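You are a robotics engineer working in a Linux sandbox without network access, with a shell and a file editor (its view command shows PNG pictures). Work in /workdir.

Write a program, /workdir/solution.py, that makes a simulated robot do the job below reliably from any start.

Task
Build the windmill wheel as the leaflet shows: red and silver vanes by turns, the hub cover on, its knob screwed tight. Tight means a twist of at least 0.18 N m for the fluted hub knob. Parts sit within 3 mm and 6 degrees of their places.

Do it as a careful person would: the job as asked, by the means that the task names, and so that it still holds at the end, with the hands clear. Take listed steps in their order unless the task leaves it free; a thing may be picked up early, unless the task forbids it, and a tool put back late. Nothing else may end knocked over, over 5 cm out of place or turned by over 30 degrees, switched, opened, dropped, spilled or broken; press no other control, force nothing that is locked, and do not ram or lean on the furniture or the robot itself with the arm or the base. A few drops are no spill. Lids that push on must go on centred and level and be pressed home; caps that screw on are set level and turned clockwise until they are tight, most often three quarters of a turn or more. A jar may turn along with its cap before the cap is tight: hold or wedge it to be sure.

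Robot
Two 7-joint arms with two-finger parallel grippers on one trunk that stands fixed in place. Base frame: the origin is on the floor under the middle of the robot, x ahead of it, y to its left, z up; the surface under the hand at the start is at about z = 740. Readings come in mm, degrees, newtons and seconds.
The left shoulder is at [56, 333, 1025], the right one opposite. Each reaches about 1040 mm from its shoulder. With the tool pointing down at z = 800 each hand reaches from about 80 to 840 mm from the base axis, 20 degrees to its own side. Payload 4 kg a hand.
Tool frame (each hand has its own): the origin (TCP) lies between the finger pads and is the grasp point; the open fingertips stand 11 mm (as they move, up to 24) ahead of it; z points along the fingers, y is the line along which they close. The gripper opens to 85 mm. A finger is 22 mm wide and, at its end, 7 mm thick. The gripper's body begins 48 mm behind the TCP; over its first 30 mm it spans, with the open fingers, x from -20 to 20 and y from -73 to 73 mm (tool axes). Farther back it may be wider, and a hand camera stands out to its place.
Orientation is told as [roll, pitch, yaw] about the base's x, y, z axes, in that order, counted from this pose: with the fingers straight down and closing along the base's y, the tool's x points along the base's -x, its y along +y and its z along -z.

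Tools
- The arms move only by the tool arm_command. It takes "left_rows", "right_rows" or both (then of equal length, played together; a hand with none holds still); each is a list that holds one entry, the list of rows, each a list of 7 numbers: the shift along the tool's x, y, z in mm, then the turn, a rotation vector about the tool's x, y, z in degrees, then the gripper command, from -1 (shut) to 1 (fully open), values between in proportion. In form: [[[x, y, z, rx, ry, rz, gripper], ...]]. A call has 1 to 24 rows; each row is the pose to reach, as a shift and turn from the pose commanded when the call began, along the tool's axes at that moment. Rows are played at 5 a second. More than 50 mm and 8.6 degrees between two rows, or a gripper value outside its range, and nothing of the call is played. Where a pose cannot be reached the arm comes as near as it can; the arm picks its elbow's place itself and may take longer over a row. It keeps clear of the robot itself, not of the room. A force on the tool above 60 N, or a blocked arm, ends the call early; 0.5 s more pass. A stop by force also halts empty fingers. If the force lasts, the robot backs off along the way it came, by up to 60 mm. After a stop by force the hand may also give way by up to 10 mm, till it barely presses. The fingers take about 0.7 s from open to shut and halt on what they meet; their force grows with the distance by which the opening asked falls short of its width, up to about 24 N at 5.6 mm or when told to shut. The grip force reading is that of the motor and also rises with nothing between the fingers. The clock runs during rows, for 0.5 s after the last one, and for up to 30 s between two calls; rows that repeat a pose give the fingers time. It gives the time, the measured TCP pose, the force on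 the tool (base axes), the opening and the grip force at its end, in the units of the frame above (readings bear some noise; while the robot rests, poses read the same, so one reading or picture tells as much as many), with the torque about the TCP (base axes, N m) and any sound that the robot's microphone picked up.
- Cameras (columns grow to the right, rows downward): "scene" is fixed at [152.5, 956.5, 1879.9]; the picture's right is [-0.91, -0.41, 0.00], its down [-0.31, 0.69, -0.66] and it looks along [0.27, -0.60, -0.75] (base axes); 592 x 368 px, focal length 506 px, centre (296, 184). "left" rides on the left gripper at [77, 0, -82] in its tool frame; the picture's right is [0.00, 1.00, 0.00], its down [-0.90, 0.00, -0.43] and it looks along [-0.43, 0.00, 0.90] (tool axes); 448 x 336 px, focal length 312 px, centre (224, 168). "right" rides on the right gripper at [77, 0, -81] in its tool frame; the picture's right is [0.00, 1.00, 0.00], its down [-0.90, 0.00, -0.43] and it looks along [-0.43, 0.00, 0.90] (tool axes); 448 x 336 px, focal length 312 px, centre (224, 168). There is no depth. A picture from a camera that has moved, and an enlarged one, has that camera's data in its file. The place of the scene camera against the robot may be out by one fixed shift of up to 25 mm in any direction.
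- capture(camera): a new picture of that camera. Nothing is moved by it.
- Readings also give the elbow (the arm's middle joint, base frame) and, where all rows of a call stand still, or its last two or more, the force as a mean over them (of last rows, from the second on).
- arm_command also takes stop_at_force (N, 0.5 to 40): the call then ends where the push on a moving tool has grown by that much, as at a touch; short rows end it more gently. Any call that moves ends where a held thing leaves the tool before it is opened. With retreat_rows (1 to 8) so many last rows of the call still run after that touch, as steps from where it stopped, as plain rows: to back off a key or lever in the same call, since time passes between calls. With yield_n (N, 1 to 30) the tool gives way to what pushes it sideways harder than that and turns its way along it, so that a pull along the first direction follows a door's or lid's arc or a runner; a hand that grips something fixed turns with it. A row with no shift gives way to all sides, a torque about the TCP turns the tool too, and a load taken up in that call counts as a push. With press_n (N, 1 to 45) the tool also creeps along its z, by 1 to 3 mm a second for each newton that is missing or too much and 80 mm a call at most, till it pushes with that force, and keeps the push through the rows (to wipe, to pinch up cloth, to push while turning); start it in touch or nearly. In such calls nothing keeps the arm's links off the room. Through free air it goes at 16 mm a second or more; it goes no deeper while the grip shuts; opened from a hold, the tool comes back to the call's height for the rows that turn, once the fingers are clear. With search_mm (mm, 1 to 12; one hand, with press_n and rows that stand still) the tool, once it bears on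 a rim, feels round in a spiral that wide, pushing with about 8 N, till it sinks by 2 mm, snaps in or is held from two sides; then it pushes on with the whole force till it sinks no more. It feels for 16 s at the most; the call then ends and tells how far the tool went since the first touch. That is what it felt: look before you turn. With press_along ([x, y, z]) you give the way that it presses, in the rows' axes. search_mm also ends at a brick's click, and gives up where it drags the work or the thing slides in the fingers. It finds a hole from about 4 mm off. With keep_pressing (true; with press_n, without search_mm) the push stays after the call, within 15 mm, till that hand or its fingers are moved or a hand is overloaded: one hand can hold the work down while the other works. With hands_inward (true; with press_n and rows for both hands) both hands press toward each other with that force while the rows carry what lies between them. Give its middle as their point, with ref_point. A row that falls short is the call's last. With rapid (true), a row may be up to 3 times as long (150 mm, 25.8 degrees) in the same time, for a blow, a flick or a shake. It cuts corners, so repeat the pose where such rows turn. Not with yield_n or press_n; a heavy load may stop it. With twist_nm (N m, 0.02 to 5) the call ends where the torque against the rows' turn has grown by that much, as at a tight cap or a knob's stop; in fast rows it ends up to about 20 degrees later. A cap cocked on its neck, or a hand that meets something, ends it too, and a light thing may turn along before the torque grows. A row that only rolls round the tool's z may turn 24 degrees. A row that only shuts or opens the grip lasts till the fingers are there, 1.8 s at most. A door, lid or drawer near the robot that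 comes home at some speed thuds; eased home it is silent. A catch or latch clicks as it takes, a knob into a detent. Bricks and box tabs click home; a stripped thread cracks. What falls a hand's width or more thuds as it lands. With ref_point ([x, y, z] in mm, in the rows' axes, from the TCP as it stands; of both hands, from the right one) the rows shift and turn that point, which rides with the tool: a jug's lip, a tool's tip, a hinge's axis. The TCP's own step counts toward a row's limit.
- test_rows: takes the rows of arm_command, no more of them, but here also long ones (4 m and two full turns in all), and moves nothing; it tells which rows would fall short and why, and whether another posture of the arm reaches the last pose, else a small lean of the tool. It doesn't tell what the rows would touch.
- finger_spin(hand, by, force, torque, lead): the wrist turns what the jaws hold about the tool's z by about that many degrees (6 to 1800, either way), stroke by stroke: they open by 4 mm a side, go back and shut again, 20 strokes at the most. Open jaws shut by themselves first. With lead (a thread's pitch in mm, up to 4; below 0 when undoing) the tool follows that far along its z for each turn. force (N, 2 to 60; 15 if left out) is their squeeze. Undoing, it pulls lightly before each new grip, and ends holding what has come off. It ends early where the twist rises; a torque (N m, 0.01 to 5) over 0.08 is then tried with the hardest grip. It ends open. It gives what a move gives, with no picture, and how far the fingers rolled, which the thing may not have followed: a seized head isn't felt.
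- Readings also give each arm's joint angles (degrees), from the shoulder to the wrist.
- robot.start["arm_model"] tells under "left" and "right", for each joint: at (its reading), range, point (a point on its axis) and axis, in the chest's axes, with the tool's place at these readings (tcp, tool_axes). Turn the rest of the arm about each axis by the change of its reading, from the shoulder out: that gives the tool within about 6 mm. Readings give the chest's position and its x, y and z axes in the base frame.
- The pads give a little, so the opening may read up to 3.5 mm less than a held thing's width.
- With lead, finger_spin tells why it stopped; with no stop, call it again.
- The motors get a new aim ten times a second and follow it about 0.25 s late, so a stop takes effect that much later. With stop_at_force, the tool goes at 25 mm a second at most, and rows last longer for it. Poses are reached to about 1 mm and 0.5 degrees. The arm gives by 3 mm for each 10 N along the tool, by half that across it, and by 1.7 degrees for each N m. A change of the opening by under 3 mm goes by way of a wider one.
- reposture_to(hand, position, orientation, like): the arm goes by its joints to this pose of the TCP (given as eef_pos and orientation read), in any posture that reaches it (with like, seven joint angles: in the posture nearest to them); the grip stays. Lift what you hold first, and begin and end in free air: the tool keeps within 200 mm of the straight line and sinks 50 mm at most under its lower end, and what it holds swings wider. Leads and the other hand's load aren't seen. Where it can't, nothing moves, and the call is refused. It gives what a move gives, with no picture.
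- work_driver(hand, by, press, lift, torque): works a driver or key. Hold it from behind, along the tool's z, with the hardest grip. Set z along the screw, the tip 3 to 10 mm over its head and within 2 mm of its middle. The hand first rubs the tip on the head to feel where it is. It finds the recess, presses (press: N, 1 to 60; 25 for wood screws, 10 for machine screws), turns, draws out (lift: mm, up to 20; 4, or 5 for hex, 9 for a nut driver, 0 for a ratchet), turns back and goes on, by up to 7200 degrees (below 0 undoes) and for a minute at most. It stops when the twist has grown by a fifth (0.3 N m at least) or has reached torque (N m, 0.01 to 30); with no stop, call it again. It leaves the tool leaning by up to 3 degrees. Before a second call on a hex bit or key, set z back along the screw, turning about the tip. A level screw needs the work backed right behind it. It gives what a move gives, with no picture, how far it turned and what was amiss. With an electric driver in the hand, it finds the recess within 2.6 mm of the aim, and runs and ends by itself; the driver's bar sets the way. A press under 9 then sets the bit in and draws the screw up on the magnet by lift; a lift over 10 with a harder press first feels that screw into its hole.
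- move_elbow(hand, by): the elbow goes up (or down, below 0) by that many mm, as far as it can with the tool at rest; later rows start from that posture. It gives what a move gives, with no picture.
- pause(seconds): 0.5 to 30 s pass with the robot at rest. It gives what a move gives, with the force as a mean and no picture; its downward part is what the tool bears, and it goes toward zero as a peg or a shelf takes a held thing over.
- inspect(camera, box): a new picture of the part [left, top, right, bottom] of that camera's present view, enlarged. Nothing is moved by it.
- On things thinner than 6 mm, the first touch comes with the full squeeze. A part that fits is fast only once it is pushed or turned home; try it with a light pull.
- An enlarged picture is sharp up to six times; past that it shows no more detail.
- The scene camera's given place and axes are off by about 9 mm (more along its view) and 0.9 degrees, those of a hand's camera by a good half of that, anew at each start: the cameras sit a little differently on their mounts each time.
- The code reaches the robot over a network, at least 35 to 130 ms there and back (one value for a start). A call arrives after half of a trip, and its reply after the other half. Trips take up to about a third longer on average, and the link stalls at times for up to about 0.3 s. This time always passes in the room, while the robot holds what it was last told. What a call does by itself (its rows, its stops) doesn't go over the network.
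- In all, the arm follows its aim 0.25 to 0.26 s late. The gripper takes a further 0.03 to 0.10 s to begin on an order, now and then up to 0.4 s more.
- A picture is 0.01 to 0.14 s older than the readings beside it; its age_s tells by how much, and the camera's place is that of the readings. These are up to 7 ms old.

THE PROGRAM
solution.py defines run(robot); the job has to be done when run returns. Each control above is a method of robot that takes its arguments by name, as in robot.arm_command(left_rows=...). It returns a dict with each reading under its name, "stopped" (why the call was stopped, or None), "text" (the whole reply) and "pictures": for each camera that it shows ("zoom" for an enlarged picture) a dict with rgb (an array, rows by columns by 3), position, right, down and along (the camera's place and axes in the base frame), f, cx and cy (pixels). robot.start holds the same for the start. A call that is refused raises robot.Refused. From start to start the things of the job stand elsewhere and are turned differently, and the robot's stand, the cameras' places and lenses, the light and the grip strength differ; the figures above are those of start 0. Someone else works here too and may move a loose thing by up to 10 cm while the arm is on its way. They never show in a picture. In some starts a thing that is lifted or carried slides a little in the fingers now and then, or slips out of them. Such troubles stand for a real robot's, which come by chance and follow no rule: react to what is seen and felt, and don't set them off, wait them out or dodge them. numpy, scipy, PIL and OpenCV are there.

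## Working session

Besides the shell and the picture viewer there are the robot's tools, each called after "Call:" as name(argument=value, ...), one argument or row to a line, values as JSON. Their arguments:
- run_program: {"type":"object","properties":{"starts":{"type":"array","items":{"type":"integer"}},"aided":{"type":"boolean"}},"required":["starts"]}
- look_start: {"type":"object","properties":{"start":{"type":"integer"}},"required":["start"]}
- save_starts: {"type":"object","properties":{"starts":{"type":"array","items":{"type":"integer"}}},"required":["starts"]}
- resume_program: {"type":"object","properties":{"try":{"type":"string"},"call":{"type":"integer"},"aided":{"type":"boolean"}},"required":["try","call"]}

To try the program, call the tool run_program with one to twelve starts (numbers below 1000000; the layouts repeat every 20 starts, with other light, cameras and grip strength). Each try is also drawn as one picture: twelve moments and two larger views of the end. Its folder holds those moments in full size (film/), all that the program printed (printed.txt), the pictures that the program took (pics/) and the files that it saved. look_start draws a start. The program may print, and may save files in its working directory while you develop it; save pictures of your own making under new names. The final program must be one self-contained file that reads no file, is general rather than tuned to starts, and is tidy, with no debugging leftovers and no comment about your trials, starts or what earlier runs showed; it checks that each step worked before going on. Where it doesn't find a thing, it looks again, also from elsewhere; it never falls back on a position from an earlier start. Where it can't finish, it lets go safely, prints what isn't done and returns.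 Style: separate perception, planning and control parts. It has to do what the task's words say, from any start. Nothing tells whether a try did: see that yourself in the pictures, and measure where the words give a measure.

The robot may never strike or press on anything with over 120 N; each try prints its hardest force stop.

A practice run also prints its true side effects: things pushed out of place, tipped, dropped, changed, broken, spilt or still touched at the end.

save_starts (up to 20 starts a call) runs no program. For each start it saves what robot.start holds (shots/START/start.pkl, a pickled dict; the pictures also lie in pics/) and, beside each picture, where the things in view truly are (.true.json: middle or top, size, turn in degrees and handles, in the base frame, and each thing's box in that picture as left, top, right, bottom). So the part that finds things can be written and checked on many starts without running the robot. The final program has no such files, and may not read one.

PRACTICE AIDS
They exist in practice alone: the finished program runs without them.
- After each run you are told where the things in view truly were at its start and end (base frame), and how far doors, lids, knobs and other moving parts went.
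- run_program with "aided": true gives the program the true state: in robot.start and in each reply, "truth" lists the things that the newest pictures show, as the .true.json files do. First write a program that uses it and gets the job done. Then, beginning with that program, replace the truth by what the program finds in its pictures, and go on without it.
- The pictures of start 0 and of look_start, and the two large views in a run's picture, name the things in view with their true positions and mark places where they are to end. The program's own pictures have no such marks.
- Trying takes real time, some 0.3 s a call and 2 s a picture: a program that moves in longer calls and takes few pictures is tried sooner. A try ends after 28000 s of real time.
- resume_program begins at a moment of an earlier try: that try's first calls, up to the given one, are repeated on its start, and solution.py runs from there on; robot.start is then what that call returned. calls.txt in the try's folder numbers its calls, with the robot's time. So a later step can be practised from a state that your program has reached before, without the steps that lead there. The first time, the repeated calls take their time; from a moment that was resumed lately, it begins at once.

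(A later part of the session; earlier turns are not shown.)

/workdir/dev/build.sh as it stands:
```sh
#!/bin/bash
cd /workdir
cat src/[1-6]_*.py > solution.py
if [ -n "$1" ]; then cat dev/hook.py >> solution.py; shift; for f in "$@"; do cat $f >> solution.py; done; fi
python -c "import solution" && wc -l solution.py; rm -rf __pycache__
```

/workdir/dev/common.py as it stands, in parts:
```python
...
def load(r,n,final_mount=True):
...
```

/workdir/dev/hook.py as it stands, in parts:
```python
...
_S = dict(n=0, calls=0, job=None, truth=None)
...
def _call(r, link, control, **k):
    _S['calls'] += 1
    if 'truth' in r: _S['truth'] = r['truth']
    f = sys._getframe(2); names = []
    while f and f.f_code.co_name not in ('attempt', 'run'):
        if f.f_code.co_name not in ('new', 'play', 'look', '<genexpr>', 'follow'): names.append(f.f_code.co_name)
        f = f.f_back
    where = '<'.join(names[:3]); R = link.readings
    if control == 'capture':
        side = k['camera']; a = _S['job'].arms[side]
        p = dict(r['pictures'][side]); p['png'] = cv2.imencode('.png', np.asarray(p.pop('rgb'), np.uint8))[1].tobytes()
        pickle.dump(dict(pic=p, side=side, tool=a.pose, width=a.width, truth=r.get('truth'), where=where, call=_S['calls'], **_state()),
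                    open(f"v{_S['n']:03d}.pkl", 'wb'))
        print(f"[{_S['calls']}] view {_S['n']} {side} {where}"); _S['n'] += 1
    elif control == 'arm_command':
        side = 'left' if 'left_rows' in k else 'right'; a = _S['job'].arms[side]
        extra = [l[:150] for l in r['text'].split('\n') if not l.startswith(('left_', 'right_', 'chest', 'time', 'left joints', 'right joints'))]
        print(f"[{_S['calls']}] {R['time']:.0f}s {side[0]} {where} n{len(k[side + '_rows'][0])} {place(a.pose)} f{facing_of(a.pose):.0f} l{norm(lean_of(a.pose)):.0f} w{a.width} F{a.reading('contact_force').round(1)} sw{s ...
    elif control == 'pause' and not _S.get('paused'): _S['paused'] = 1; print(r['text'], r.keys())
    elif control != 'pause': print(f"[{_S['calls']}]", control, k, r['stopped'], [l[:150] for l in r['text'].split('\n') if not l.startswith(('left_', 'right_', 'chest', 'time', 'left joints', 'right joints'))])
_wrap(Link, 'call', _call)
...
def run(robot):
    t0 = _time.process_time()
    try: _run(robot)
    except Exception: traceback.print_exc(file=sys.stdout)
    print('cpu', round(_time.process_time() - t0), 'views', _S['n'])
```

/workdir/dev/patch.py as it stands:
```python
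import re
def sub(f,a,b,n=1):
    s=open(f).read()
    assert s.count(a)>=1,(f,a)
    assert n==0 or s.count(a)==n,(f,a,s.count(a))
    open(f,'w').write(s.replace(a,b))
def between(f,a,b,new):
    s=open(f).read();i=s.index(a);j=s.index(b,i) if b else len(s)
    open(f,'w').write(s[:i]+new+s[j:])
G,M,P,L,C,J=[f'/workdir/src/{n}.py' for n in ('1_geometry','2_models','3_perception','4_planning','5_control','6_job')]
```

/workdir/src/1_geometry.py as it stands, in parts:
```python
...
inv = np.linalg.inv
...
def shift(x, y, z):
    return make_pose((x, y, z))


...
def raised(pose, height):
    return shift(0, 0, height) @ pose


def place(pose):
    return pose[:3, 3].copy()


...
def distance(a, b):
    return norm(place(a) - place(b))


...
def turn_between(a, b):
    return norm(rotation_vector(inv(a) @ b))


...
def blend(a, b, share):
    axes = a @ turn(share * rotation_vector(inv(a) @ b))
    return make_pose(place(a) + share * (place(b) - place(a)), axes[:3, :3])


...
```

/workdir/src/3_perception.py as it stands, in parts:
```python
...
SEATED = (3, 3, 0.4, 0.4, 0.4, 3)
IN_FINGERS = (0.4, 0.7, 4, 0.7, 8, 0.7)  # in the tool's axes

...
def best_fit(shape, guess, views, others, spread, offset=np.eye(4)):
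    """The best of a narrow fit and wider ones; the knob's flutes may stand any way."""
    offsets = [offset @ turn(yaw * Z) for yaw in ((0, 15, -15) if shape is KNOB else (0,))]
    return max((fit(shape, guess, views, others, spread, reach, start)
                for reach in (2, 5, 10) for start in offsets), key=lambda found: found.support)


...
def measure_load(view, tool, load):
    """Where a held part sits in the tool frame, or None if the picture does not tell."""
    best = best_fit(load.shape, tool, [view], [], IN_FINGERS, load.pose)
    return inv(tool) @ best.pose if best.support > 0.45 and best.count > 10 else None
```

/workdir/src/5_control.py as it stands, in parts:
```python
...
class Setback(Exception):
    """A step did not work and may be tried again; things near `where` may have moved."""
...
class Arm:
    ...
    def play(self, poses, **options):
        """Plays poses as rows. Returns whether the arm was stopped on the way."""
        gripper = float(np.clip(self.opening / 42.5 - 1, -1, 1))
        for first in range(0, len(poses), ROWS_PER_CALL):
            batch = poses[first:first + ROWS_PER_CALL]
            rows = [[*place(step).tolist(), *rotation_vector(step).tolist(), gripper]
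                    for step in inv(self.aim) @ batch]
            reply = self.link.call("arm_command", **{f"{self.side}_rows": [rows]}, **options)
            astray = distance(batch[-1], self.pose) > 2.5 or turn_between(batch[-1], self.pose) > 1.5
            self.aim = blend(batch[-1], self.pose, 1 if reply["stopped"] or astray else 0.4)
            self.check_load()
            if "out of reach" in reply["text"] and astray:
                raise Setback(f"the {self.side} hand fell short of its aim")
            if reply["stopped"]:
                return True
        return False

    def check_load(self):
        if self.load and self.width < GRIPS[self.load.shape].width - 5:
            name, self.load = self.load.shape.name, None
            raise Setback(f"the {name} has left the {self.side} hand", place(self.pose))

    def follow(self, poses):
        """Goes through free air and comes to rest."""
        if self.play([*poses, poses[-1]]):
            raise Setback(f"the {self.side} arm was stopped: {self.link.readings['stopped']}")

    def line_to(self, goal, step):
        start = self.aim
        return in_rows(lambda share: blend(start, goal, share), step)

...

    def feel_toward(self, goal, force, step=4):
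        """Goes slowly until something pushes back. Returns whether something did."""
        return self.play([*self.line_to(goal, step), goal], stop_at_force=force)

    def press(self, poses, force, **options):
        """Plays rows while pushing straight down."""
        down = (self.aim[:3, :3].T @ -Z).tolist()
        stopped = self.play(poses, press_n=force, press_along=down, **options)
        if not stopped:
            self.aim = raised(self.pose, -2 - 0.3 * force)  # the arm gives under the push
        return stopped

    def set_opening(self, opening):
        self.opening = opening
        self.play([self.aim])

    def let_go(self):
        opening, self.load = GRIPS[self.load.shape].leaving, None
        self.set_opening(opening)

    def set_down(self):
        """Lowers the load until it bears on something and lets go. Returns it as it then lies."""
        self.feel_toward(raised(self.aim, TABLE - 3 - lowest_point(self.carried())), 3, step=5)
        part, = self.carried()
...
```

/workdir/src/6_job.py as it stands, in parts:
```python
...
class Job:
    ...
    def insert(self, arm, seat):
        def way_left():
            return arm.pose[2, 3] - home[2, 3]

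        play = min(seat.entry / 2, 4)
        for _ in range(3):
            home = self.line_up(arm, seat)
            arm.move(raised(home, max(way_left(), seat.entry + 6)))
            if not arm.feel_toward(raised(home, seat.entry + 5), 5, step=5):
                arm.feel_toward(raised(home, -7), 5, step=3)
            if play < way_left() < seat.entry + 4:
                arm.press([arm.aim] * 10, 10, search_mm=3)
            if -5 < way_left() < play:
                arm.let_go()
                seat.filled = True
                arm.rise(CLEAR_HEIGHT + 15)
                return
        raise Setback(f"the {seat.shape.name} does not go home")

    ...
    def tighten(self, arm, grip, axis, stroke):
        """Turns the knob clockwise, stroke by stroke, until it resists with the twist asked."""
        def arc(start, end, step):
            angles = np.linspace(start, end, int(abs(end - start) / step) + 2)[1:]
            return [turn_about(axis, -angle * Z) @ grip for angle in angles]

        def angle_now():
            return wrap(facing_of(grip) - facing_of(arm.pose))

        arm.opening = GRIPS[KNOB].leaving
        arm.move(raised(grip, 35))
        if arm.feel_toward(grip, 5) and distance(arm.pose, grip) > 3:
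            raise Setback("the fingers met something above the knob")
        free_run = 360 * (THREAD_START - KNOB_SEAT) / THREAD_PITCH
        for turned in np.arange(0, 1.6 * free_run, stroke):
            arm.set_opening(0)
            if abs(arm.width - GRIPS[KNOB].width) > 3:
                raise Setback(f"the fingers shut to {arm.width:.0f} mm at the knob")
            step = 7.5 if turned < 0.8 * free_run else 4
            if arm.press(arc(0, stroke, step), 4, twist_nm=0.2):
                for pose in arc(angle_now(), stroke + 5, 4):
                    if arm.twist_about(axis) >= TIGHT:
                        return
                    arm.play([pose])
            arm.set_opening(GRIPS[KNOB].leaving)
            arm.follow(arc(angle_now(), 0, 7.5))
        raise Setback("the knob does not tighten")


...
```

```bash
cd /workdir && grep -rhoE "stopped in row [0-9]+ \([a-z]+ hand\): .*" runs/*/printed.txt | sed -E 's/stopped in row [0-9]+ \([a-z]+ hand\): //' | cut -c1-260 | awk '{k=substr($0,1,40); if(length($0)>length(a[k]))a[k]=$0} END{for(k in a)print a[k]}'; grep -h "since the first" runs/01[013]*/printed.txt | sed -E 's/.*(w[0-9.]+ F\[[^]]*\]).*first touch: /\1 /' | cut -c1-170
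```

```text
the torque grew by the amount asked; the commanded pose is now the measured one
the force on the tool passed its limit at 65 N (the readings are from after the stop); the commanded pose is now the measured one']
the force on the tool changed by as much as was asked; the commanded pose now lies on the row's line, as far along as the tool got ["stopped in row 12 (right hand): the force on the tool changed by as much as was asked; the commanded pose now lies on the row's
the held thing left the tool; the commanded pose is now the measured one
it sank and bears again, or is held from two sides; the commanded pose is now the measured one']
the arm was blocked; the commanded pose is now the measured one
w13.9 F[-1.  -0.3  0. ] [-1.8, 1.2, -6.5] stopped in row 10 (left hand): it sank and bears again, or is held from two sides; the commanded pose is now the measured one
w13.8 F[-0.6  3.5  6. ] [1.8, -2.7, -0.4]
w14.2 F[0.3 0.1 0. ] [-1.1, -0.5, -5.9] stopped in row 10 (right hand): it sank and bears again, or is held from two sides; the commanded pose is now the measured one
w14.1 F[0.4 0.6 0.7] [-1.0, 0.7, -6.1] stopped in row 10 (left hand): it sank and bears again, or is held from two sides; the commanded pose is now the measured one
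w14.1 F[-1.8  0.  -0.1] [-0.8, -2.7, -5.8] stopped in row 10 (right hand): it sank and bears again, or is held from two sides; the commanded pose is now the measured one
w14.2 F[2.4 2.8 7.6] [1.9, -3.1, -0.1]
w13.8 F[ 0.1 -0.2  1.1] [-0.8, -2.2, -6.1] stopped in row 10 (right hand): it sank and bears again, or is held from two sides; the commanded pose is now the measured one
w14.0 F[1.8 2.7 5.3] [1.7, -2.7, -0.1]
w13.8 F[-0.4  0.2  0.8] [-4.5, -0.2, -6.1] stopped in row 10 (left hand): it sank and bears again, or is held from two sides; the commanded pose is now the measured one
w14.1 F[-0.9 -0.2  1. ] [0.7, 0.4, -5.6] stopped in row 10 (right hand): it sank and bears again, or is held from two sides; the commanded pose is now the measured one
w14.1 F[ 2.5 -3.6  8.7] [-2.6, -1.6, -0.1]
w13.7 F[-0.8  0.3  1.1] [-1.8, 0.7, -6.4] stopped in row 10 (left hand): it sank and bears again, or is held from two sides; the commanded pose is now the measured one
w14.0 F[-0.6  0.   0.7] [0.3, 0.5, -5.6] stopped in row 10 (right hand): it sank and bears again, or is held from two sides; the commanded pose is now the measured one
w13.8 F[-0.2 -0.8  1.2] [-1.7, 0.6, -6.3] stopped in row 10 (left hand): it sank and bears again, or is held from two sides; the commanded pose is now the measured one
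w13.7 F[-1.8  3.   4.8] [1.8, 1.7, -0.3]
w13.8 F[-0.3 -0.4  0.3] [-2.0, -0.4, -6.0] stopped in row 10 (left hand): it sank and bears again, or is held from two sides; the commanded pose is now the measured one
w13.9 F[2.8 0.7 6.4] [-1.1, -3.0, -0.1]
w14.2 F[-0.4  2.9  6.8] [2.7, 0.1, -0.2]
w14.0 F[ 1.  -0.3  0.3] [0.0, 0.3, -6.0] stopped in row 10 (right hand): it sank and bears again, or is held from two sides; the commanded pose is now the measured one
w34.2 F[-0.3  0.2  0.5] [-0.6, -0.3, -18.1] stopped in row 10 (right hand): it sank and bears again, or is held from two sides; the commanded pose is now the measured one
w32.0 F[ 1.6 -2.   1.2] [-3.1, -3.2, -5.2] stopped in row 10 (left hand): it sank and bears again, or is held from two sides; the commanded pose is now the measured one
w13.9 F[-0.3  0.   0.8] [-1.9, 1.0, -7.0] stopped in row 10 (left hand): it sank and bears again, or is held from two sides; the commanded pose is now the measured one
w14.3 F[1.6 3.6 7.6] [1.8, -2.5, -0.1]
w14.0 F[0.7 0.6 1.2] [0.0, 0.3, -5.5] stopped in row 10 (left hand): it sank and bears again, or is held from two sides; the commanded pose is now the measured one
w14.0 F[-0.9  1.   1.3] [-3.8, 1.1, -8.3] stopped in row 10 (right hand): it sank and bears again, or is held from two sides; the commanded pose is now the measured one
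w34.0 F[-0.7  0.2  0.6] [-0.5, 0.2, -18.0] stopped in row 10 (right hand): it sank and bears again, or is held from two sides; the commanded pose is now the measured one
w14.3 F[-0.1  0.5  0.3] [-0.2, -0.1, -6.4] stopped in row 10 (right hand): it sank and bears again, or is held from two sides; the commanded pose is now the measured one
w14.1 F[-0.6 -0.6  1.5] [0.8, -0.4, -5.8] stopped in row 10 (right hand): it sank and bears again, or is held from two sides; the commanded pose is now the measured one
w13.9 F[-0.1  0.3  0.5] [-1.0, -0.3, -6.4] stopped in row 10 (left hand): it sank and bears again, or is held from two sides; the commanded pose is now the measured one
w13.9 F[ 0.3 -1.1  0.8] [-3.4, -1.8, -7.5] stopped in row 10 (right hand): it sank and bears again, or is held from two sides; the commanded pose is now the measured one
w14.0 F[-0.4  3.6  5.6] [2.3, -2.2, -0.9]
w14.1 F[0.2 1.3 7.2] [2.3, -0.8, -1.1]
w32.6 F[ 0.   0.4 -1.1] [2.4, -4.0, -13.3] stopped in row 10 (right hand): it sank and bears again, or is held from two sides; the commanded pose is now the measured one
w32.6 F[-0.3  0.1  0.8] [-2.0, -3.7, -18.2] stopped in row 10 (right hand): it sank and bears again, or is held from two sides; the commanded pose is now the measured one
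w14.2 F[ 0.5 -0.3  1.9] [-1.5, -1.6, -6.9] stopped in row 10 (right hand): it sank and bears again, or is held from two sides; the commanded pose is now the measured one
w13.9 F[-1.3  1.1  1.2] [-1.4, 0.1, -5.6] stopped in row 10 (left hand): it sank and bears again, or is held from two sides; the commanded pose is now the measured one
w13.9 F[-0.6 -1.   0.7] [-0.1, 0.3, -5.5] stopped in row 10 (right hand): it sank and bears again, or is held from two sides; the commanded pose is now the measured one
w14.2 F[0.3 1.3 0.5] [0.0, 0.0, -5.5] stopped in row 10 (left hand): it sank and bears again, or is held from two sides; the commanded pose is now the measured one
w14.0 F[ 0.1 -0.8  1.4] [-0.2, 0.6, -5.8] stopped in row 10 (left hand): it sank and bears again, or is held from two sides; the commanded pose is now the measured one
w13.7 F[ 0.6 -0.2  0. ] [0.3, -0.9, -5.4] stopped in row 10 (right hand): it sank and bears again, or is held from two sides; the commanded pose is now the measured one
w34.0 F[-0.2 -0.2  0.6] [0.7, 0.7, -18.1] stopped in row 10 (right hand): it sank and bears again, or is held from two sides; the commanded pose is now the measured one
w14.0 F[-0.2  0.3  1. ] [-5.9, -4.5, -8.0] stopped in row 10 (right hand): it sank and bears again, or is held from two sides; the commanded pose is now the measured one
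w14.0 F[-0.7  0.2  0.6] [-2.4, -0.8, -5.7] stopped in row 10 (left hand): it sank and bears again, or is held from two sides; the commanded pose is now the measured one
w13.9 F[-0.1 -0.2  0.1] [2.3, 5.3, -8.4] stopped in row 10 (left hand): it sank and bears again, or is held from two sides; the commanded pose is now the measured one
w32.1 F[-1.7 -3.8  8.8] [-0.4, 0.7, -3.6]
```

```bash
cd /workdir
python - <<'E'
exec(open('dev/patch.py').read())
between(C,'''            astray = distance(batch[-1]''','''            if reply["stopped"]:
                return True''','''            self.aim = batch[-1]
            short = "out of reach" in reply["text"] and self.is_astray()
            if short or reply["stopped"]:
                self.aim = self.pose
            self.check_load()
            if short:
                raise Setback(f"the {self.side} hand fell short of its aim")
''')
sub(C,'''    def check_load(self):''','''    def is_astray(self):
        return distance(self.aim, self.pose) > 2.5 or turn_between(self.aim, self.pose) > 1.5

    def check_load(self):''')
sub(C,'''{self.link.readings['stopped']}")
''','''{self.link.readings['stopped']}")
        self.aim = blend(self.aim, self.pose, 1 if self.is_astray() else 0.3)
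''')
between(C,'    def feel_toward','    def set_opening','''    def feel_toward(self, goal, force, step=4):
        """Goes slowly until something pushes back. Returns whether something did."""
        start, way = self.aim, place(goal) - place(self.aim)
        touched = self.play([*self.line_to(goal, step), goal], stop_at_force=force)
        if touched and "on the row's line" in self.link.readings["stopped"]:
            self.aim = blend(start, goal, (place(self.pose) - place(start)) @ way / (way @ way))
        return touched

    def press(self, poses, force, **options):
        """Plays rows while pushing straight down."""
        down = (self.aim[:3, :3].T @ -Z).tolist()
        stopped = self.play(poses, press_n=force, press_along=down, **options)
        if not stopped:
            give = 1 + 0.3 * force
            self.aim = raised(self.aim, (self.pose - self.aim)[2, 3] - give)
        return stopped

    def wiggle_in(self):
        """Feels round for the opening under the held part and pushes it in."""
        self.press([self.aim] * 10, 10, search_mm=3)
        self.aim = self.pose

''')
sub(J,'''                arm.feel_toward(raised(home, -7), 5, step=3)
            if play < way_left() < seat.entry + 4:
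                arm.press([arm.aim] * 10, 10, search_mm=3)
            if -5 < way_left() < play:''','''                arm.feel_toward(raised(home, -10), 5, step=3)
            if 0.6 * play < way_left() < seat.entry + 4:
                arm.wiggle_in()
            if -7 < way_left() < play:''')
sub(P,"IN_FINGERS = (0.4, 0.7, 4, 0.7, 8, 0.7)  # in the tool's axes","IN_FINGERS = (2, 0.7, 3, 0.7, 10, 0.7)  # in the tool's axes, about the pinch")
sub(P,"""    best = best_fit(load.shape, tool, [view], [], IN_FINGERS, load.pose)""","""    pinch = shift(0, 0, 18)
    best = best_fit(load.shape, tool @ pinch, [view], [], IN_FINGERS, inv(pinch) @ load.pose)""")
sub(J,"twist_nm=0.2)","twist_nm=0.25)")
sub(J,"step = 7.5 if turned < 0.8 * free_run else 4\n            if arm.press(arc(0, stroke, step)","if arm.press(arc(0, stroke, 6)")
sub('dev/hook.py',"""    elif control == 'pause' and not _S.get('paused'): _S['paused'] = 1; print(r['text'], r.keys())
""","")
sub('dev/hook.py',"""    print('cpu', round""","""    print('\\n' * 30, ' ' * 2000, file=sys.stdout); print('cpu', round""")
E
dev/build.sh dev; grep -n "send<screw_knob" runs/013_start11/printed.txt | head -2 | cut -c1-80
```

```text
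1762 solution.py
377:[238] 463s r travel<send<screw_knob n17 [717.4 -91.9 876.8] f90 l0 w60.5 F[ 
```

Call:
run_program(
  starts=[1,3,6,7,8,9],
  aided=true,
)

```text
start 1: the program ran to its end; ended at 769 s after 364 calls; force stops 0; side effects: none; picture: runs/016_start1/film.png
truly, at the start (base frame, mm): windmill wheel frame middle [565.0, 91.0, 771.0], turned 91.0 degrees; silver windmill vane middle [456.0, 558.0, 756.0], turned -47.0 degrees; red windmill vane middle [430.0, 273.0, 752.0], turned -1.0 degrees; silver windmill vane middle [417.0, 435.0, 756.0], turned 0.0 degrees; red windmill vane middle [361.0, -26.0, 752.0], turned 0.0 degrees; silver windmill vane middle [609.0, 553.0, 756.0], turned -77.0 degrees; red windmill vane middle [564.0, 435.0, 756.0], turned 0.0 degrees; silver windmill vane middle [443.0, -329.0, 756.0], turned -171.0 degrees; red windmill vane middle [461.0, -238.0, 756.0], turned -4.0 degrees; windmill hub cover middle [616.0, -238.0, 754.0], turned -4.0 degrees; fluted hub knob middle [613.0, 325.0, 756.0], turned -110.0 degrees; windmill vane tray middle [495.0, 435.0, 747.0], turned -90.0 degrees; windmill parts tray middle [539.0, -243.0, 747.0], turned -94.0 degrees
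truly, at the end (base frame, mm): windmill wheel frame middle [558.0, 75.0, 771.0], turned 88.0 degrees; silver windmill vane middle [647.0, 72.0, 760.0], turned -1.0 degrees; red windmill vane middle [496.0, 140.0, 760.0], turned 133.0 degrees; silver windmill vane middle [560.0, 164.0, 760.0], turned 89.0 degrees; red windmill vane middle [493.0, 13.0, 760.0], turned -136.0 degrees; silver windmill vane middle [555.0, -15.0, 760.0], turned -91.0 degrees; red windmill vane middle [623.0, 136.0, 760.0], turned 43.0 degrees; silver windmill vane middle [468.0, 77.0, 760.0], turned 178.0 degrees; red windmill vane middle [619.0, 9.0, 760.0], turned -47.0 degrees; windmill hub cover middle [558.0, 75.0, 782.0], turned 22.0 degrees; fluted hub knob middle [558.0, 75.0, 804.0], turned -177.0 degrees; windmill vane tray middle [495.0, 436.0, 747.0], turned -90.0 degrees; windmill parts tray middle [539.0, -243.0, 747.0], turned -94.0 degrees
-1.7 tilt 0.6 ERR [-1.4 -0.4  0.4] dyaw 0.0 true tilt 0
      FIT <genexpr> 0.96/48 knob [556.6  74.3 791.8] yaw 2.3 tilt 0.0 ERR [-1.4 -0.7 -0.2] dyaw -0.7 true tilt 0
      FIT <genexpr> 0.98/48 knob [556.1  74.6 789.5] yaw 3.1 tilt 1.9 ERR [-1.6 -0.6 -2.5] dyaw 0.1 true tilt 0
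[364] 769s l travel<park<withdraw n15 [395.1 518.4 959.9] f0 l0 w84.7 F[0.8 0.7 0.1] sw3 q[-21  16  11 105  -4  60  33]
The windmill wheel is built and its knob is tight.






























                                                                                                                                                                                                                                                                                                                                                                                                                                                                                                                                                                                                                                                                                                                                                                                                                                                                                                                                                                                                                                                                                                                                                                                                                                                                                                                                                                                                                                                                                                                                                                                                                                                                                                                                                                                                                                                                                                                                                                                                                                                                                 
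cpu 26 views 60

start 3: the program ran to its end; ended at 823 s after 501 calls; force stops 0; side effects: none; picture: runs/016_start3/film.png
truly, at the start (base frame, mm): windmill wheel frame middle [664.0, -94.0, 771.0], turned -174.0 degrees; silver windmill vane middle [569.0, 422.0, 756.0], turned -111.0 degrees; red windmill vane middle [450.0, 189.0, 756.0], turned 40.0 degrees; silver windmill vane middle [536.0, 295.0, 756.0], turned -7.0 degrees; red windmill vane middle [530.0, -303.0, 756.0], turned 2.0 degrees; silver windmill vane middle [697.0, 374.0, 756.0], turned -6.0 degrees; red windmill vane middle [682.0, 278.0, 756.0], turned -7.0 degrees; silver windmill vane middle [510.0, -531.0, 756.0], turned 85.0 degrees; red windmill vane middle [533.0, -387.0, 756.0], turned 2.0 degrees; windmill hub cover middle [690.0, -422.0, 754.0], turned 82.0 degrees; fluted hub knob middle [679.0, 162.0, 756.0], turned -93.0 degrees; windmill parts tray middle [611.0, -385.0, 747.0], turned -88.0 degrees; windmill vane tray middle [614.0, 286.0, 747.0], turned -97.0 degrees
truly, at the end (base frame, mm): windmill wheel frame middle [662.0, -89.0, 771.0], turned -177.0 degrees; silver windmill vane middle [751.0, -85.0, 760.0], turned 3.0 degrees; red windmill vane middle [602.0, -156.0, 760.0], turned -132.0 degrees; silver windmill vane middle [572.0, -95.0, 760.0], turned -176.0 degrees; red windmill vane middle [729.0, -150.0, 760.0], turned -42.0 degrees; silver windmill vane middle [656.0, 0.0, 760.0], turned 94.0 degrees; red windmill vane middle [721.0, -22.0, 760.0], turned 49.0 degrees; silver windmill vane middle [667.0, -179.0, 760.0], turned -87.0 degrees; red windmill vane middle [595.0, -30.0, 760.0], turned 138.0 degrees; windmill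 hub cover middle [662.0, -89.0, 782.0], turned 108.0 degrees; fluted hub knob middle [662.0, -89.0, 804.0], turned -174.0 degrees; windmill parts tray middle [611.0, -385.0, 747.0], turned -88.0 degrees; windmill vane tray middle [614.0, 285.0, 747.0], turned -97.0 degrees
 tilt 0.3 ERR [0.1 0.7 0.7] dyaw 0.0 true tilt 0
      FIT <genexpr> 0.96/48 knob [661.9 -88.8 791.9] yaw 4.9 tilt 0.0 ERR [-0.1  0.2 -0.1] dyaw -1.1 true tilt 0
      FIT <genexpr> 0.97/48 knob [661.9 -89.2 790.6] yaw 5.1 tilt 1.1 ERR [-0.1 -0.  -1.4] dyaw -0.9 true tilt 0
[501] 823s r travel<park<withdraw n16 [ 397.4 -520.1  963.8] f0 l0 w85.0 F[ 0.   0.1 -0.3] sw2 q[-31  16  -1 104   0  60  29]
The windmill wheel is built and its knob is tight.






























                                                                                                                                                                                                                                                                                                                                                                                                                                                                                                                                                                                                                                                                                                                                                                                                                                                                                                                                                                                                                                                                                                                                                                                                                                                                                                                                                                                                                                                                                                                                                                                                                                                                                                           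                                                                                                                                                                                                                                                                                                                                                                      
cpu 29 views 65

start 6: the program ran to its end; ended at 643 s after 326 calls; force stops 0; side effects: none; picture: runs/016_start6/film.png
truly, at the start (base frame, mm): windmill wheel frame middle [603.0, 10.0, 771.0], turned -88.0 degrees; silver windmill vane middle [552.0, 464.0, 756.0], turned 2.0 degrees; red windmill vane middle [557.0, 297.0, 756.0], turned 2.0 degrees; silver windmill vane middle [554.0, 381.0, 756.0], turned 2.0 degrees; red windmill vane middle [459.0, -208.0, 756.0], turned 171.0 degrees; silver windmill vane middle [698.0, 469.0, 756.0], turned 2.0 degrees; red windmill vane middle [708.0, 352.0, 756.0], turned -58.0 degrees; silver windmill vane middle [502.0, -413.0, 756.0], turned -4.0 degrees; red windmill vane middle [509.0, -329.0, 756.0], turned -4.0 degrees; windmill hub cover middle [668.0, -297.0, 754.0], turned -156.0 degrees; fluted hub knob middle [566.0, 190.0, 752.0], turned 75.0 degrees; windmill parts tray middle [587.0, -335.0, 747.0], turned -94.0 degrees; windmill vane tray middle [632.0, 383.0, 747.0], turned -88.0 degrees; windmill leaflet middle [921.0, -14.0, 873.0], turned -101.0 degrees
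truly, at the end (base frame, mm): windmill wheel frame middle [599.0, 7.0, 771.0], turned -88.0 degrees; silver windmill vane middle [689.0, 10.0, 760.0], turned 3.0 degrees; red windmill vane middle [660.0, 72.0, 760.0], turned 47.0 degrees; silver windmill vane middle [509.0, 3.0, 760.0], turned -178.0 degrees; red windmill vane middle [538.0, -59.0, 760.0], turned -133.0 degrees; silver windmill vane middle [603.0, -83.0, 760.0], turned -88.0 degrees; red windmill vane middle [665.0, -54.0, 760.0], turned -43.0 degrees; silver windmill vane middle [596.0, 96.0, 760.0], turned 92.0 degrees; red windmill vane middle [533.0, 67.0, 760.0], turned 137.0 degrees; windmill hub cover middle [599.0, 7.0, 782.0], turned -121.0 degrees; fluted hub knob middle [599.0, 7.0, 804.0], turned 12.0 degrees; windmill parts tray middle [587.0, -335.0, 747.0], turned -94.0 degrees; windmill vane tray middle [632.0, 383.0, 747.0], turned -88.0 degrees
tilt 0.6 ERR [ 1.2 -1.3 -0.6] dyaw 0.0 true tilt 0
      FIT <genexpr> 0.98/48 knob [600.1   5.6 791.9] yaw 12.8 tilt 0.0 ERR [ 1.1 -1.4 -0.1] dyaw 0.8 true tilt 0
      FIT <genexpr> 0.98/48 knob [600.3   5.5 790.7] yaw -32.9 tilt 0.5 ERR [ 1.2 -1.4 -1.3] dyaw 0.1 true tilt 0
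[326] 644s l travel<park<withdraw n15 [399.9 519.  959.4] f0 l0 w85.1 F[ 0.1  0.3 -0.4] sw2 q[-30  16  -1 104   0  59  29]
The windmill wheel is built and its knob is tight.






























                                                                                                                                                                                                                                                                                                                                                                                                                                                                                                                                                                                                                                                                                                                                                                                                                                                                                                                                                                                                                                                                                                                                                                                                                                                                                                                                                                                                                                                                                                                                                                                                                                                                                                                                                                                                                                                                                                                                                                                                                                                                                 
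cpu 25 views 59

start 7: the program ran to its end; ended at 689 s after 346 calls; force stops 0; side effects: none; picture: runs/016_start7/film.png
truly, at the start (base frame, mm): windmill wheel frame middle [588.0, 35.0, 771.0], turned 101.0 degrees; silver windmill vane middle [530.0, 476.0, 756.0], turned 60.0 degrees; red windmill vane middle [539.0, 244.0, 756.0], turned 6.0 degrees; silver windmill vane middle [517.0, 335.0, 756.0], turned 0.0 degrees; red windmill vane middle [500.0, -182.0, 756.0], turned 0.0 degrees; silver windmill vane middle [664.0, 419.0, 756.0], turned 0.0 degrees; red windmill vane middle [664.0, 335.0, 756.0], turned 0.0 degrees; silver windmill vane middle [558.0, -392.0, 756.0], turned 70.0 degrees; red windmill vane middle [500.0, -266.0, 756.0], turned 0.0 degrees; windmill hub cover middle [664.0, -224.0, 754.0], turned 80.0 degrees; fluted hub knob middle [797.0, 237.0, 752.0], turned 89.0 degrees; windmill vane tray middle [595.0, 335.0, 747.0], turned -90.0 degrees; windmill parts tray middle [578.0, -266.0, 747.0], turned -90.0 degrees
truly, at the end (base frame, mm): windmill wheel frame middle [590.0, 38.0, 771.0], turned 99.0 degrees; silver windmill vane middle [501.0, 24.0, 760.0], turned -171.0 degrees; red windmill vane middle [643.0, 111.0, 760.0], turned 53.0 degrees; silver windmill vane middle [604.0, -51.0, 760.0], turned -81.0 degrees; red windmill vane middle [662.0, -15.0, 760.0], turned -36.0 degrees; silver windmill vane middle [679.0, 52.0, 760.0], turned 8.0 degrees; red windmill vane middle [537.0, -35.0, 760.0], turned -126.0 degrees; silver windmill vane middle [576.0, 127.0, 760.0], turned 99.0 degrees; red windmill vane middle [517.0, 91.0, 760.0], turned 144.0 degrees; windmill hub cover middle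 [590.0, 38.0, 782.0], turned 104.0 degrees; fluted hub knob middle [590.0, 38.0, 804.0], turned 14.0 degrees; windmill vane tray middle [595.0, 335.0, 747.0], turned -90.0 degrees; windmill parts tray middle [578.0, -266.0, 747.0], turned -90.0 degrees
.4 tilt 0.6 ERR [1.  1.2 0.9] dyaw 0.0 true tilt 0
      FIT <genexpr> 0.88/48 knob [590.5  39.3 791.7] yaw 12.4 tilt 0.0 ERR [ 0.5  1.3 -0.3] dyaw -1.6 true tilt 0
      FIT <genexpr> 0.95/48 knob [590.9  39.2 786.8] yaw 14.8 tilt 1.0 ERR [ 0.7  1.3 -5.2] dyaw 0.8 true tilt 0
[346] 689s l travel<park<withdraw n15 [399.6 520.3 959.9] f0 l0 w85.3 F[-0.4 -0.1  1. ] sw3 q[-32  16  -3 104   1  60  29]
The windmill wheel is built and its knob is tight.






























                                                                                                                                                                                                                                                                                                                                                                                                                                                                                                                                                                                                                                                                                                                                                                                                                                                                                                                                                                                                                                                                                                                                                                                                                                                                                                                                                                                                                                                                                                                                                                                                                                                                                                                                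                                                                                                                                                                                                                                                                                                                                                 
cpu 26 views 62

start 8: the program ran to its end; ended at 861 s after 521 calls; force stops 0; side effects: none; picture: runs/016_start8/film.png
truly, at the start (base frame, mm): windmill wheel frame middle [512.0, -32.0, 771.0], turned 1.0 degrees; silver windmill vane middle [475.0, 417.0, 756.0], turned -103.0 degrees; red windmill vane middle [461.0, 177.0, 756.0], turned 118.0 degrees; silver windmill vane middle [477.0, 290.0, 756.0], turned 2.0 degrees; red windmill vane middle [467.0, -254.0, 756.0], turned 170.0 degrees; silver windmill vane middle [609.0, 447.0, 754.0], turned 2.0 degrees; red windmill vane middle [624.0, 294.0, 756.0], turned 2.0 degrees; silver windmill vane middle [393.0, -462.0, 756.0], turned 34.0 degrees; red windmill vane middle [467.0, -345.0, 756.0], turned -6.0 degrees; windmill hub cover middle [599.0, -316.0, 754.0], turned -6.0 degrees; fluted hub knob middle [730.0, 227.0, 752.0], turned 103.0 degrees; windmill vane tray middle [556.0, 292.0, 747.0], turned -88.0 degrees; windmill parts tray middle [544.0, -353.0, 747.0], turned -96.0 degrees; windmill leaflet middle [869.0, -137.0, 873.0], turned -78.0 degrees
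truly, at the end (base frame, mm): windmill wheel frame middle [519.0, -32.0, 771.0], turned -4.0 degrees; silver windmill vane middle [430.0, -26.0, 760.0], turned 176.0 degrees; red windmill vane middle [578.0, -99.0, 760.0], turned -49.0 degrees; silver windmill vane middle [608.0, -37.0, 760.0], turned -4.0 degrees; red windmill vane middle [586.0, 28.0, 760.0], turned 41.0 degrees; silver windmill vane middle [513.0, -121.0, 760.0], turned -94.0 degrees; red windmill vane middle [452.0, -91.0, 760.0], turned -139.0 degrees; silver windmill vane middle [525.0, 58.0, 760.0], turned 86.0 degrees; red windmill vane middle [460.0, 36.0, 760.0], turned 131.0 degrees; windmill hub cover middle [520.0, -32.0, 782.0], turned 20.0 degrees; fluted hub knob middle [519.0, -32.0, 804.0], turned -1.0 degrees; windmill parts tray middle [544.0, -353.0, 747.0], turned -96.0 degrees; windmill vane tray middle [556.0, 292.0, 747.0], turned -88.0 degrees; tin lantern roof middle [673.0, 791.0, 753.0], turned 0.0 degrees
1.0 ERR [-1.6  0.1  0.8] dyaw 0.0 true tilt 0
      FIT <genexpr> 0.91/48 knob [517.6 -31.8 791.9] yaw -1.7 tilt 0.0 ERR [-1.4  0.2 -0.1] dyaw -0.7 true tilt 0
      FIT <genexpr> 0.93/48 knob [517.3 -31.9 788.2] yaw -1.2 tilt 1.9 ERR [-1.3  0.1 -3.9] dyaw -0.2 true tilt 0
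[521] 861s r travel<park<withdraw n15 [ 399.  -519.   959.4] f-0 l0 w84.5 F[ 0.3 -0.1  0. ] sw4 q[-18  16  15 105  -5  60  34]
The windmill wheel is built and its knob is tight.






























                                                                                                                                                                                                                                                                                                                                                                                                                                                                                                                                                                                                                                                                                                                                                                                                                                                                                                                                                                                                                                                                                                                                                                                                                                                                                                                                                                                                                                                                                                                                                                                                                                                                                                                                                                                                                                                                                                                                                                                                                                                                                 
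cpu 32 views 60

start 9: the program ran to its end; ended at 837 s after 452 calls; force stops 0; side effects: none; picture: runs/016_start9/film.png
truly, at the start (base frame, mm): windmill wheel frame middle [662.0, -32.0, 771.0], turned -92.0 degrees; silver windmill vane middle [534.0, 365.0, 756.0], turned -47.0 degrees; red windmill vane middle [590.0, 177.0, 756.0], turned 11.0 degrees; silver windmill vane middle [574.0, 259.0, 756.0], turned 11.0 degrees; red windmill vane middle [575.0, -283.0, 756.0], turned 11.0 degrees; silver windmill vane middle [737.0, 411.0, 756.0], turned -100.0 degrees; red windmill vane middle [718.0, 287.0, 756.0], turned 11.0 degrees; silver windmill vane middle [607.0, -447.0, 756.0], turned 11.0 degrees; red windmill vane middle [591.0, -365.0, 756.0], turned 11.0 degrees; windmill hub cover middle [749.0, -329.0, 754.0], turned 113.0 degrees; fluted hub knob middle [690.0, 210.0, 756.0], turned -131.0 degrees; windmill parts tray middle [668.0, -350.0, 747.0], turned -79.0 degrees; windmill vane tray middle [651.0, 274.0, 747.0], turned -79.0 degrees
truly, at the end (base frame, mm): windmill wheel frame middle [656.0, -40.0, 771.0], turned -96.0 degrees; silver windmill vane middle [664.0, 49.0, 760.0], turned 84.0 degrees; red windmill vane middle [725.0, 17.0, 760.0], turned 39.0 degrees; silver windmill vane middle [745.0, -49.0, 760.0], turned -5.0 degrees; red windmill vane middle [599.0, 29.0, 760.0], turned 129.0 degrees; silver windmill vane middle [566.0, -31.0, 760.0], turned 174.0 degrees; red windmill vane middle [586.0, -97.0, 760.0], turned -141.0 degrees; silver windmill vane middle [647.0, -129.0, 760.0], turned -96.0 degrees; red windmill vane middle [713.0, -110.0, 760.0], turned -51.0 degrees; windmill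 hub cover middle [656.0, -40.0, 782.0], turned 125.0 degrees; fluted hub knob middle [656.0, -40.0, 804.0], turned 134.0 degrees; windmill parts tray middle [668.0, -350.0, 747.0], turned -79.0 degrees; windmill vane tray middle [651.0, 274.0, 747.0], turned -79.0 degrees
ilt 0.5 ERR [-0.5  0.7  0.9] dyaw 0.0 true tilt 0
      FIT <genexpr> 0.93/48 knob [655.6 -39.8 791.7] yaw -2.2 tilt 0.0 ERR [-0.4  0.2 -0.3] dyaw -1.2 true tilt 0
      FIT <genexpr> 0.96/48 knob [655.5 -39.9 788.9] yaw -1.1 tilt 0.3 ERR [-0.5  0.2 -3.1] dyaw -0.1 true tilt 0
[452] 837s r travel<park<withdraw n16 [ 400.7 -520.4  959.6] f0 l0 w85.3 F[0.2 0.2 0.4] sw0 q[-26  16   4 104  -2  59  31]
The windmill wheel is built and its knob is tight.






























                                                                                                                                                                                                                                                                                                                                                                                                                                                                                                                                                                                                                                                                                                                                                                                                                                                                                                                                                                                                                                                                                                                                                                                                                                                                                                                                                                                                                                                                                                                                                                                                                                                                                                            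                                                                                                                                                                                                                                                                                                                                                                     
cpu 39 views 76
```

```bash
cd /workdir; ls; ls runs | tail -20; wc -l src/*.py dev/*.py dev/*.sh
```

```text
bak
dev
dump.py
pics
runs
shots
solution.py
src
start0
v
009_start2
010_start0
010_start12
010_start2
011_start0
011_start12
011_start2
012_start0
013_start11
013_start12
013_start2
013_start5
014_start4
015_start0
016_start1
016_start3
016_start6
016_start7
016_start8
016_start9
   132 src/1_geometry.py
   251 src/2_models.py
   435 src/3_perception.py
   341 src/4_planning.py
   171 src/5_control.py
   365 src/6_job.py
    83 dev/ba.py
    19 dev/bias.py
    54 dev/common.py
    21 dev/crop.py
    67 dev/hook.py
    16 dev/knobfit.py
    20 dev/knobviews.py
     9 dev/leaf.py
    39 dev/lib0.py
    24 dev/m1.py
    11 dev/mont.py
     9 dev/moves.py
    10 dev/patch.py
    17 dev/reach.py
    10 dev/show.py
    21 dev/slides.py
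    17 dev/t1.py
    27 dev/t2.py
    12 dev/t_load.py
    87 dev/tri.py
    27 dev/x_aim.py
    12 dev/x_knob.py
    29 dev/x_pull.py
     3 dev/brief.sh
     5 dev/build.sh
     3 dev/ctx.sh
  2347 total
```

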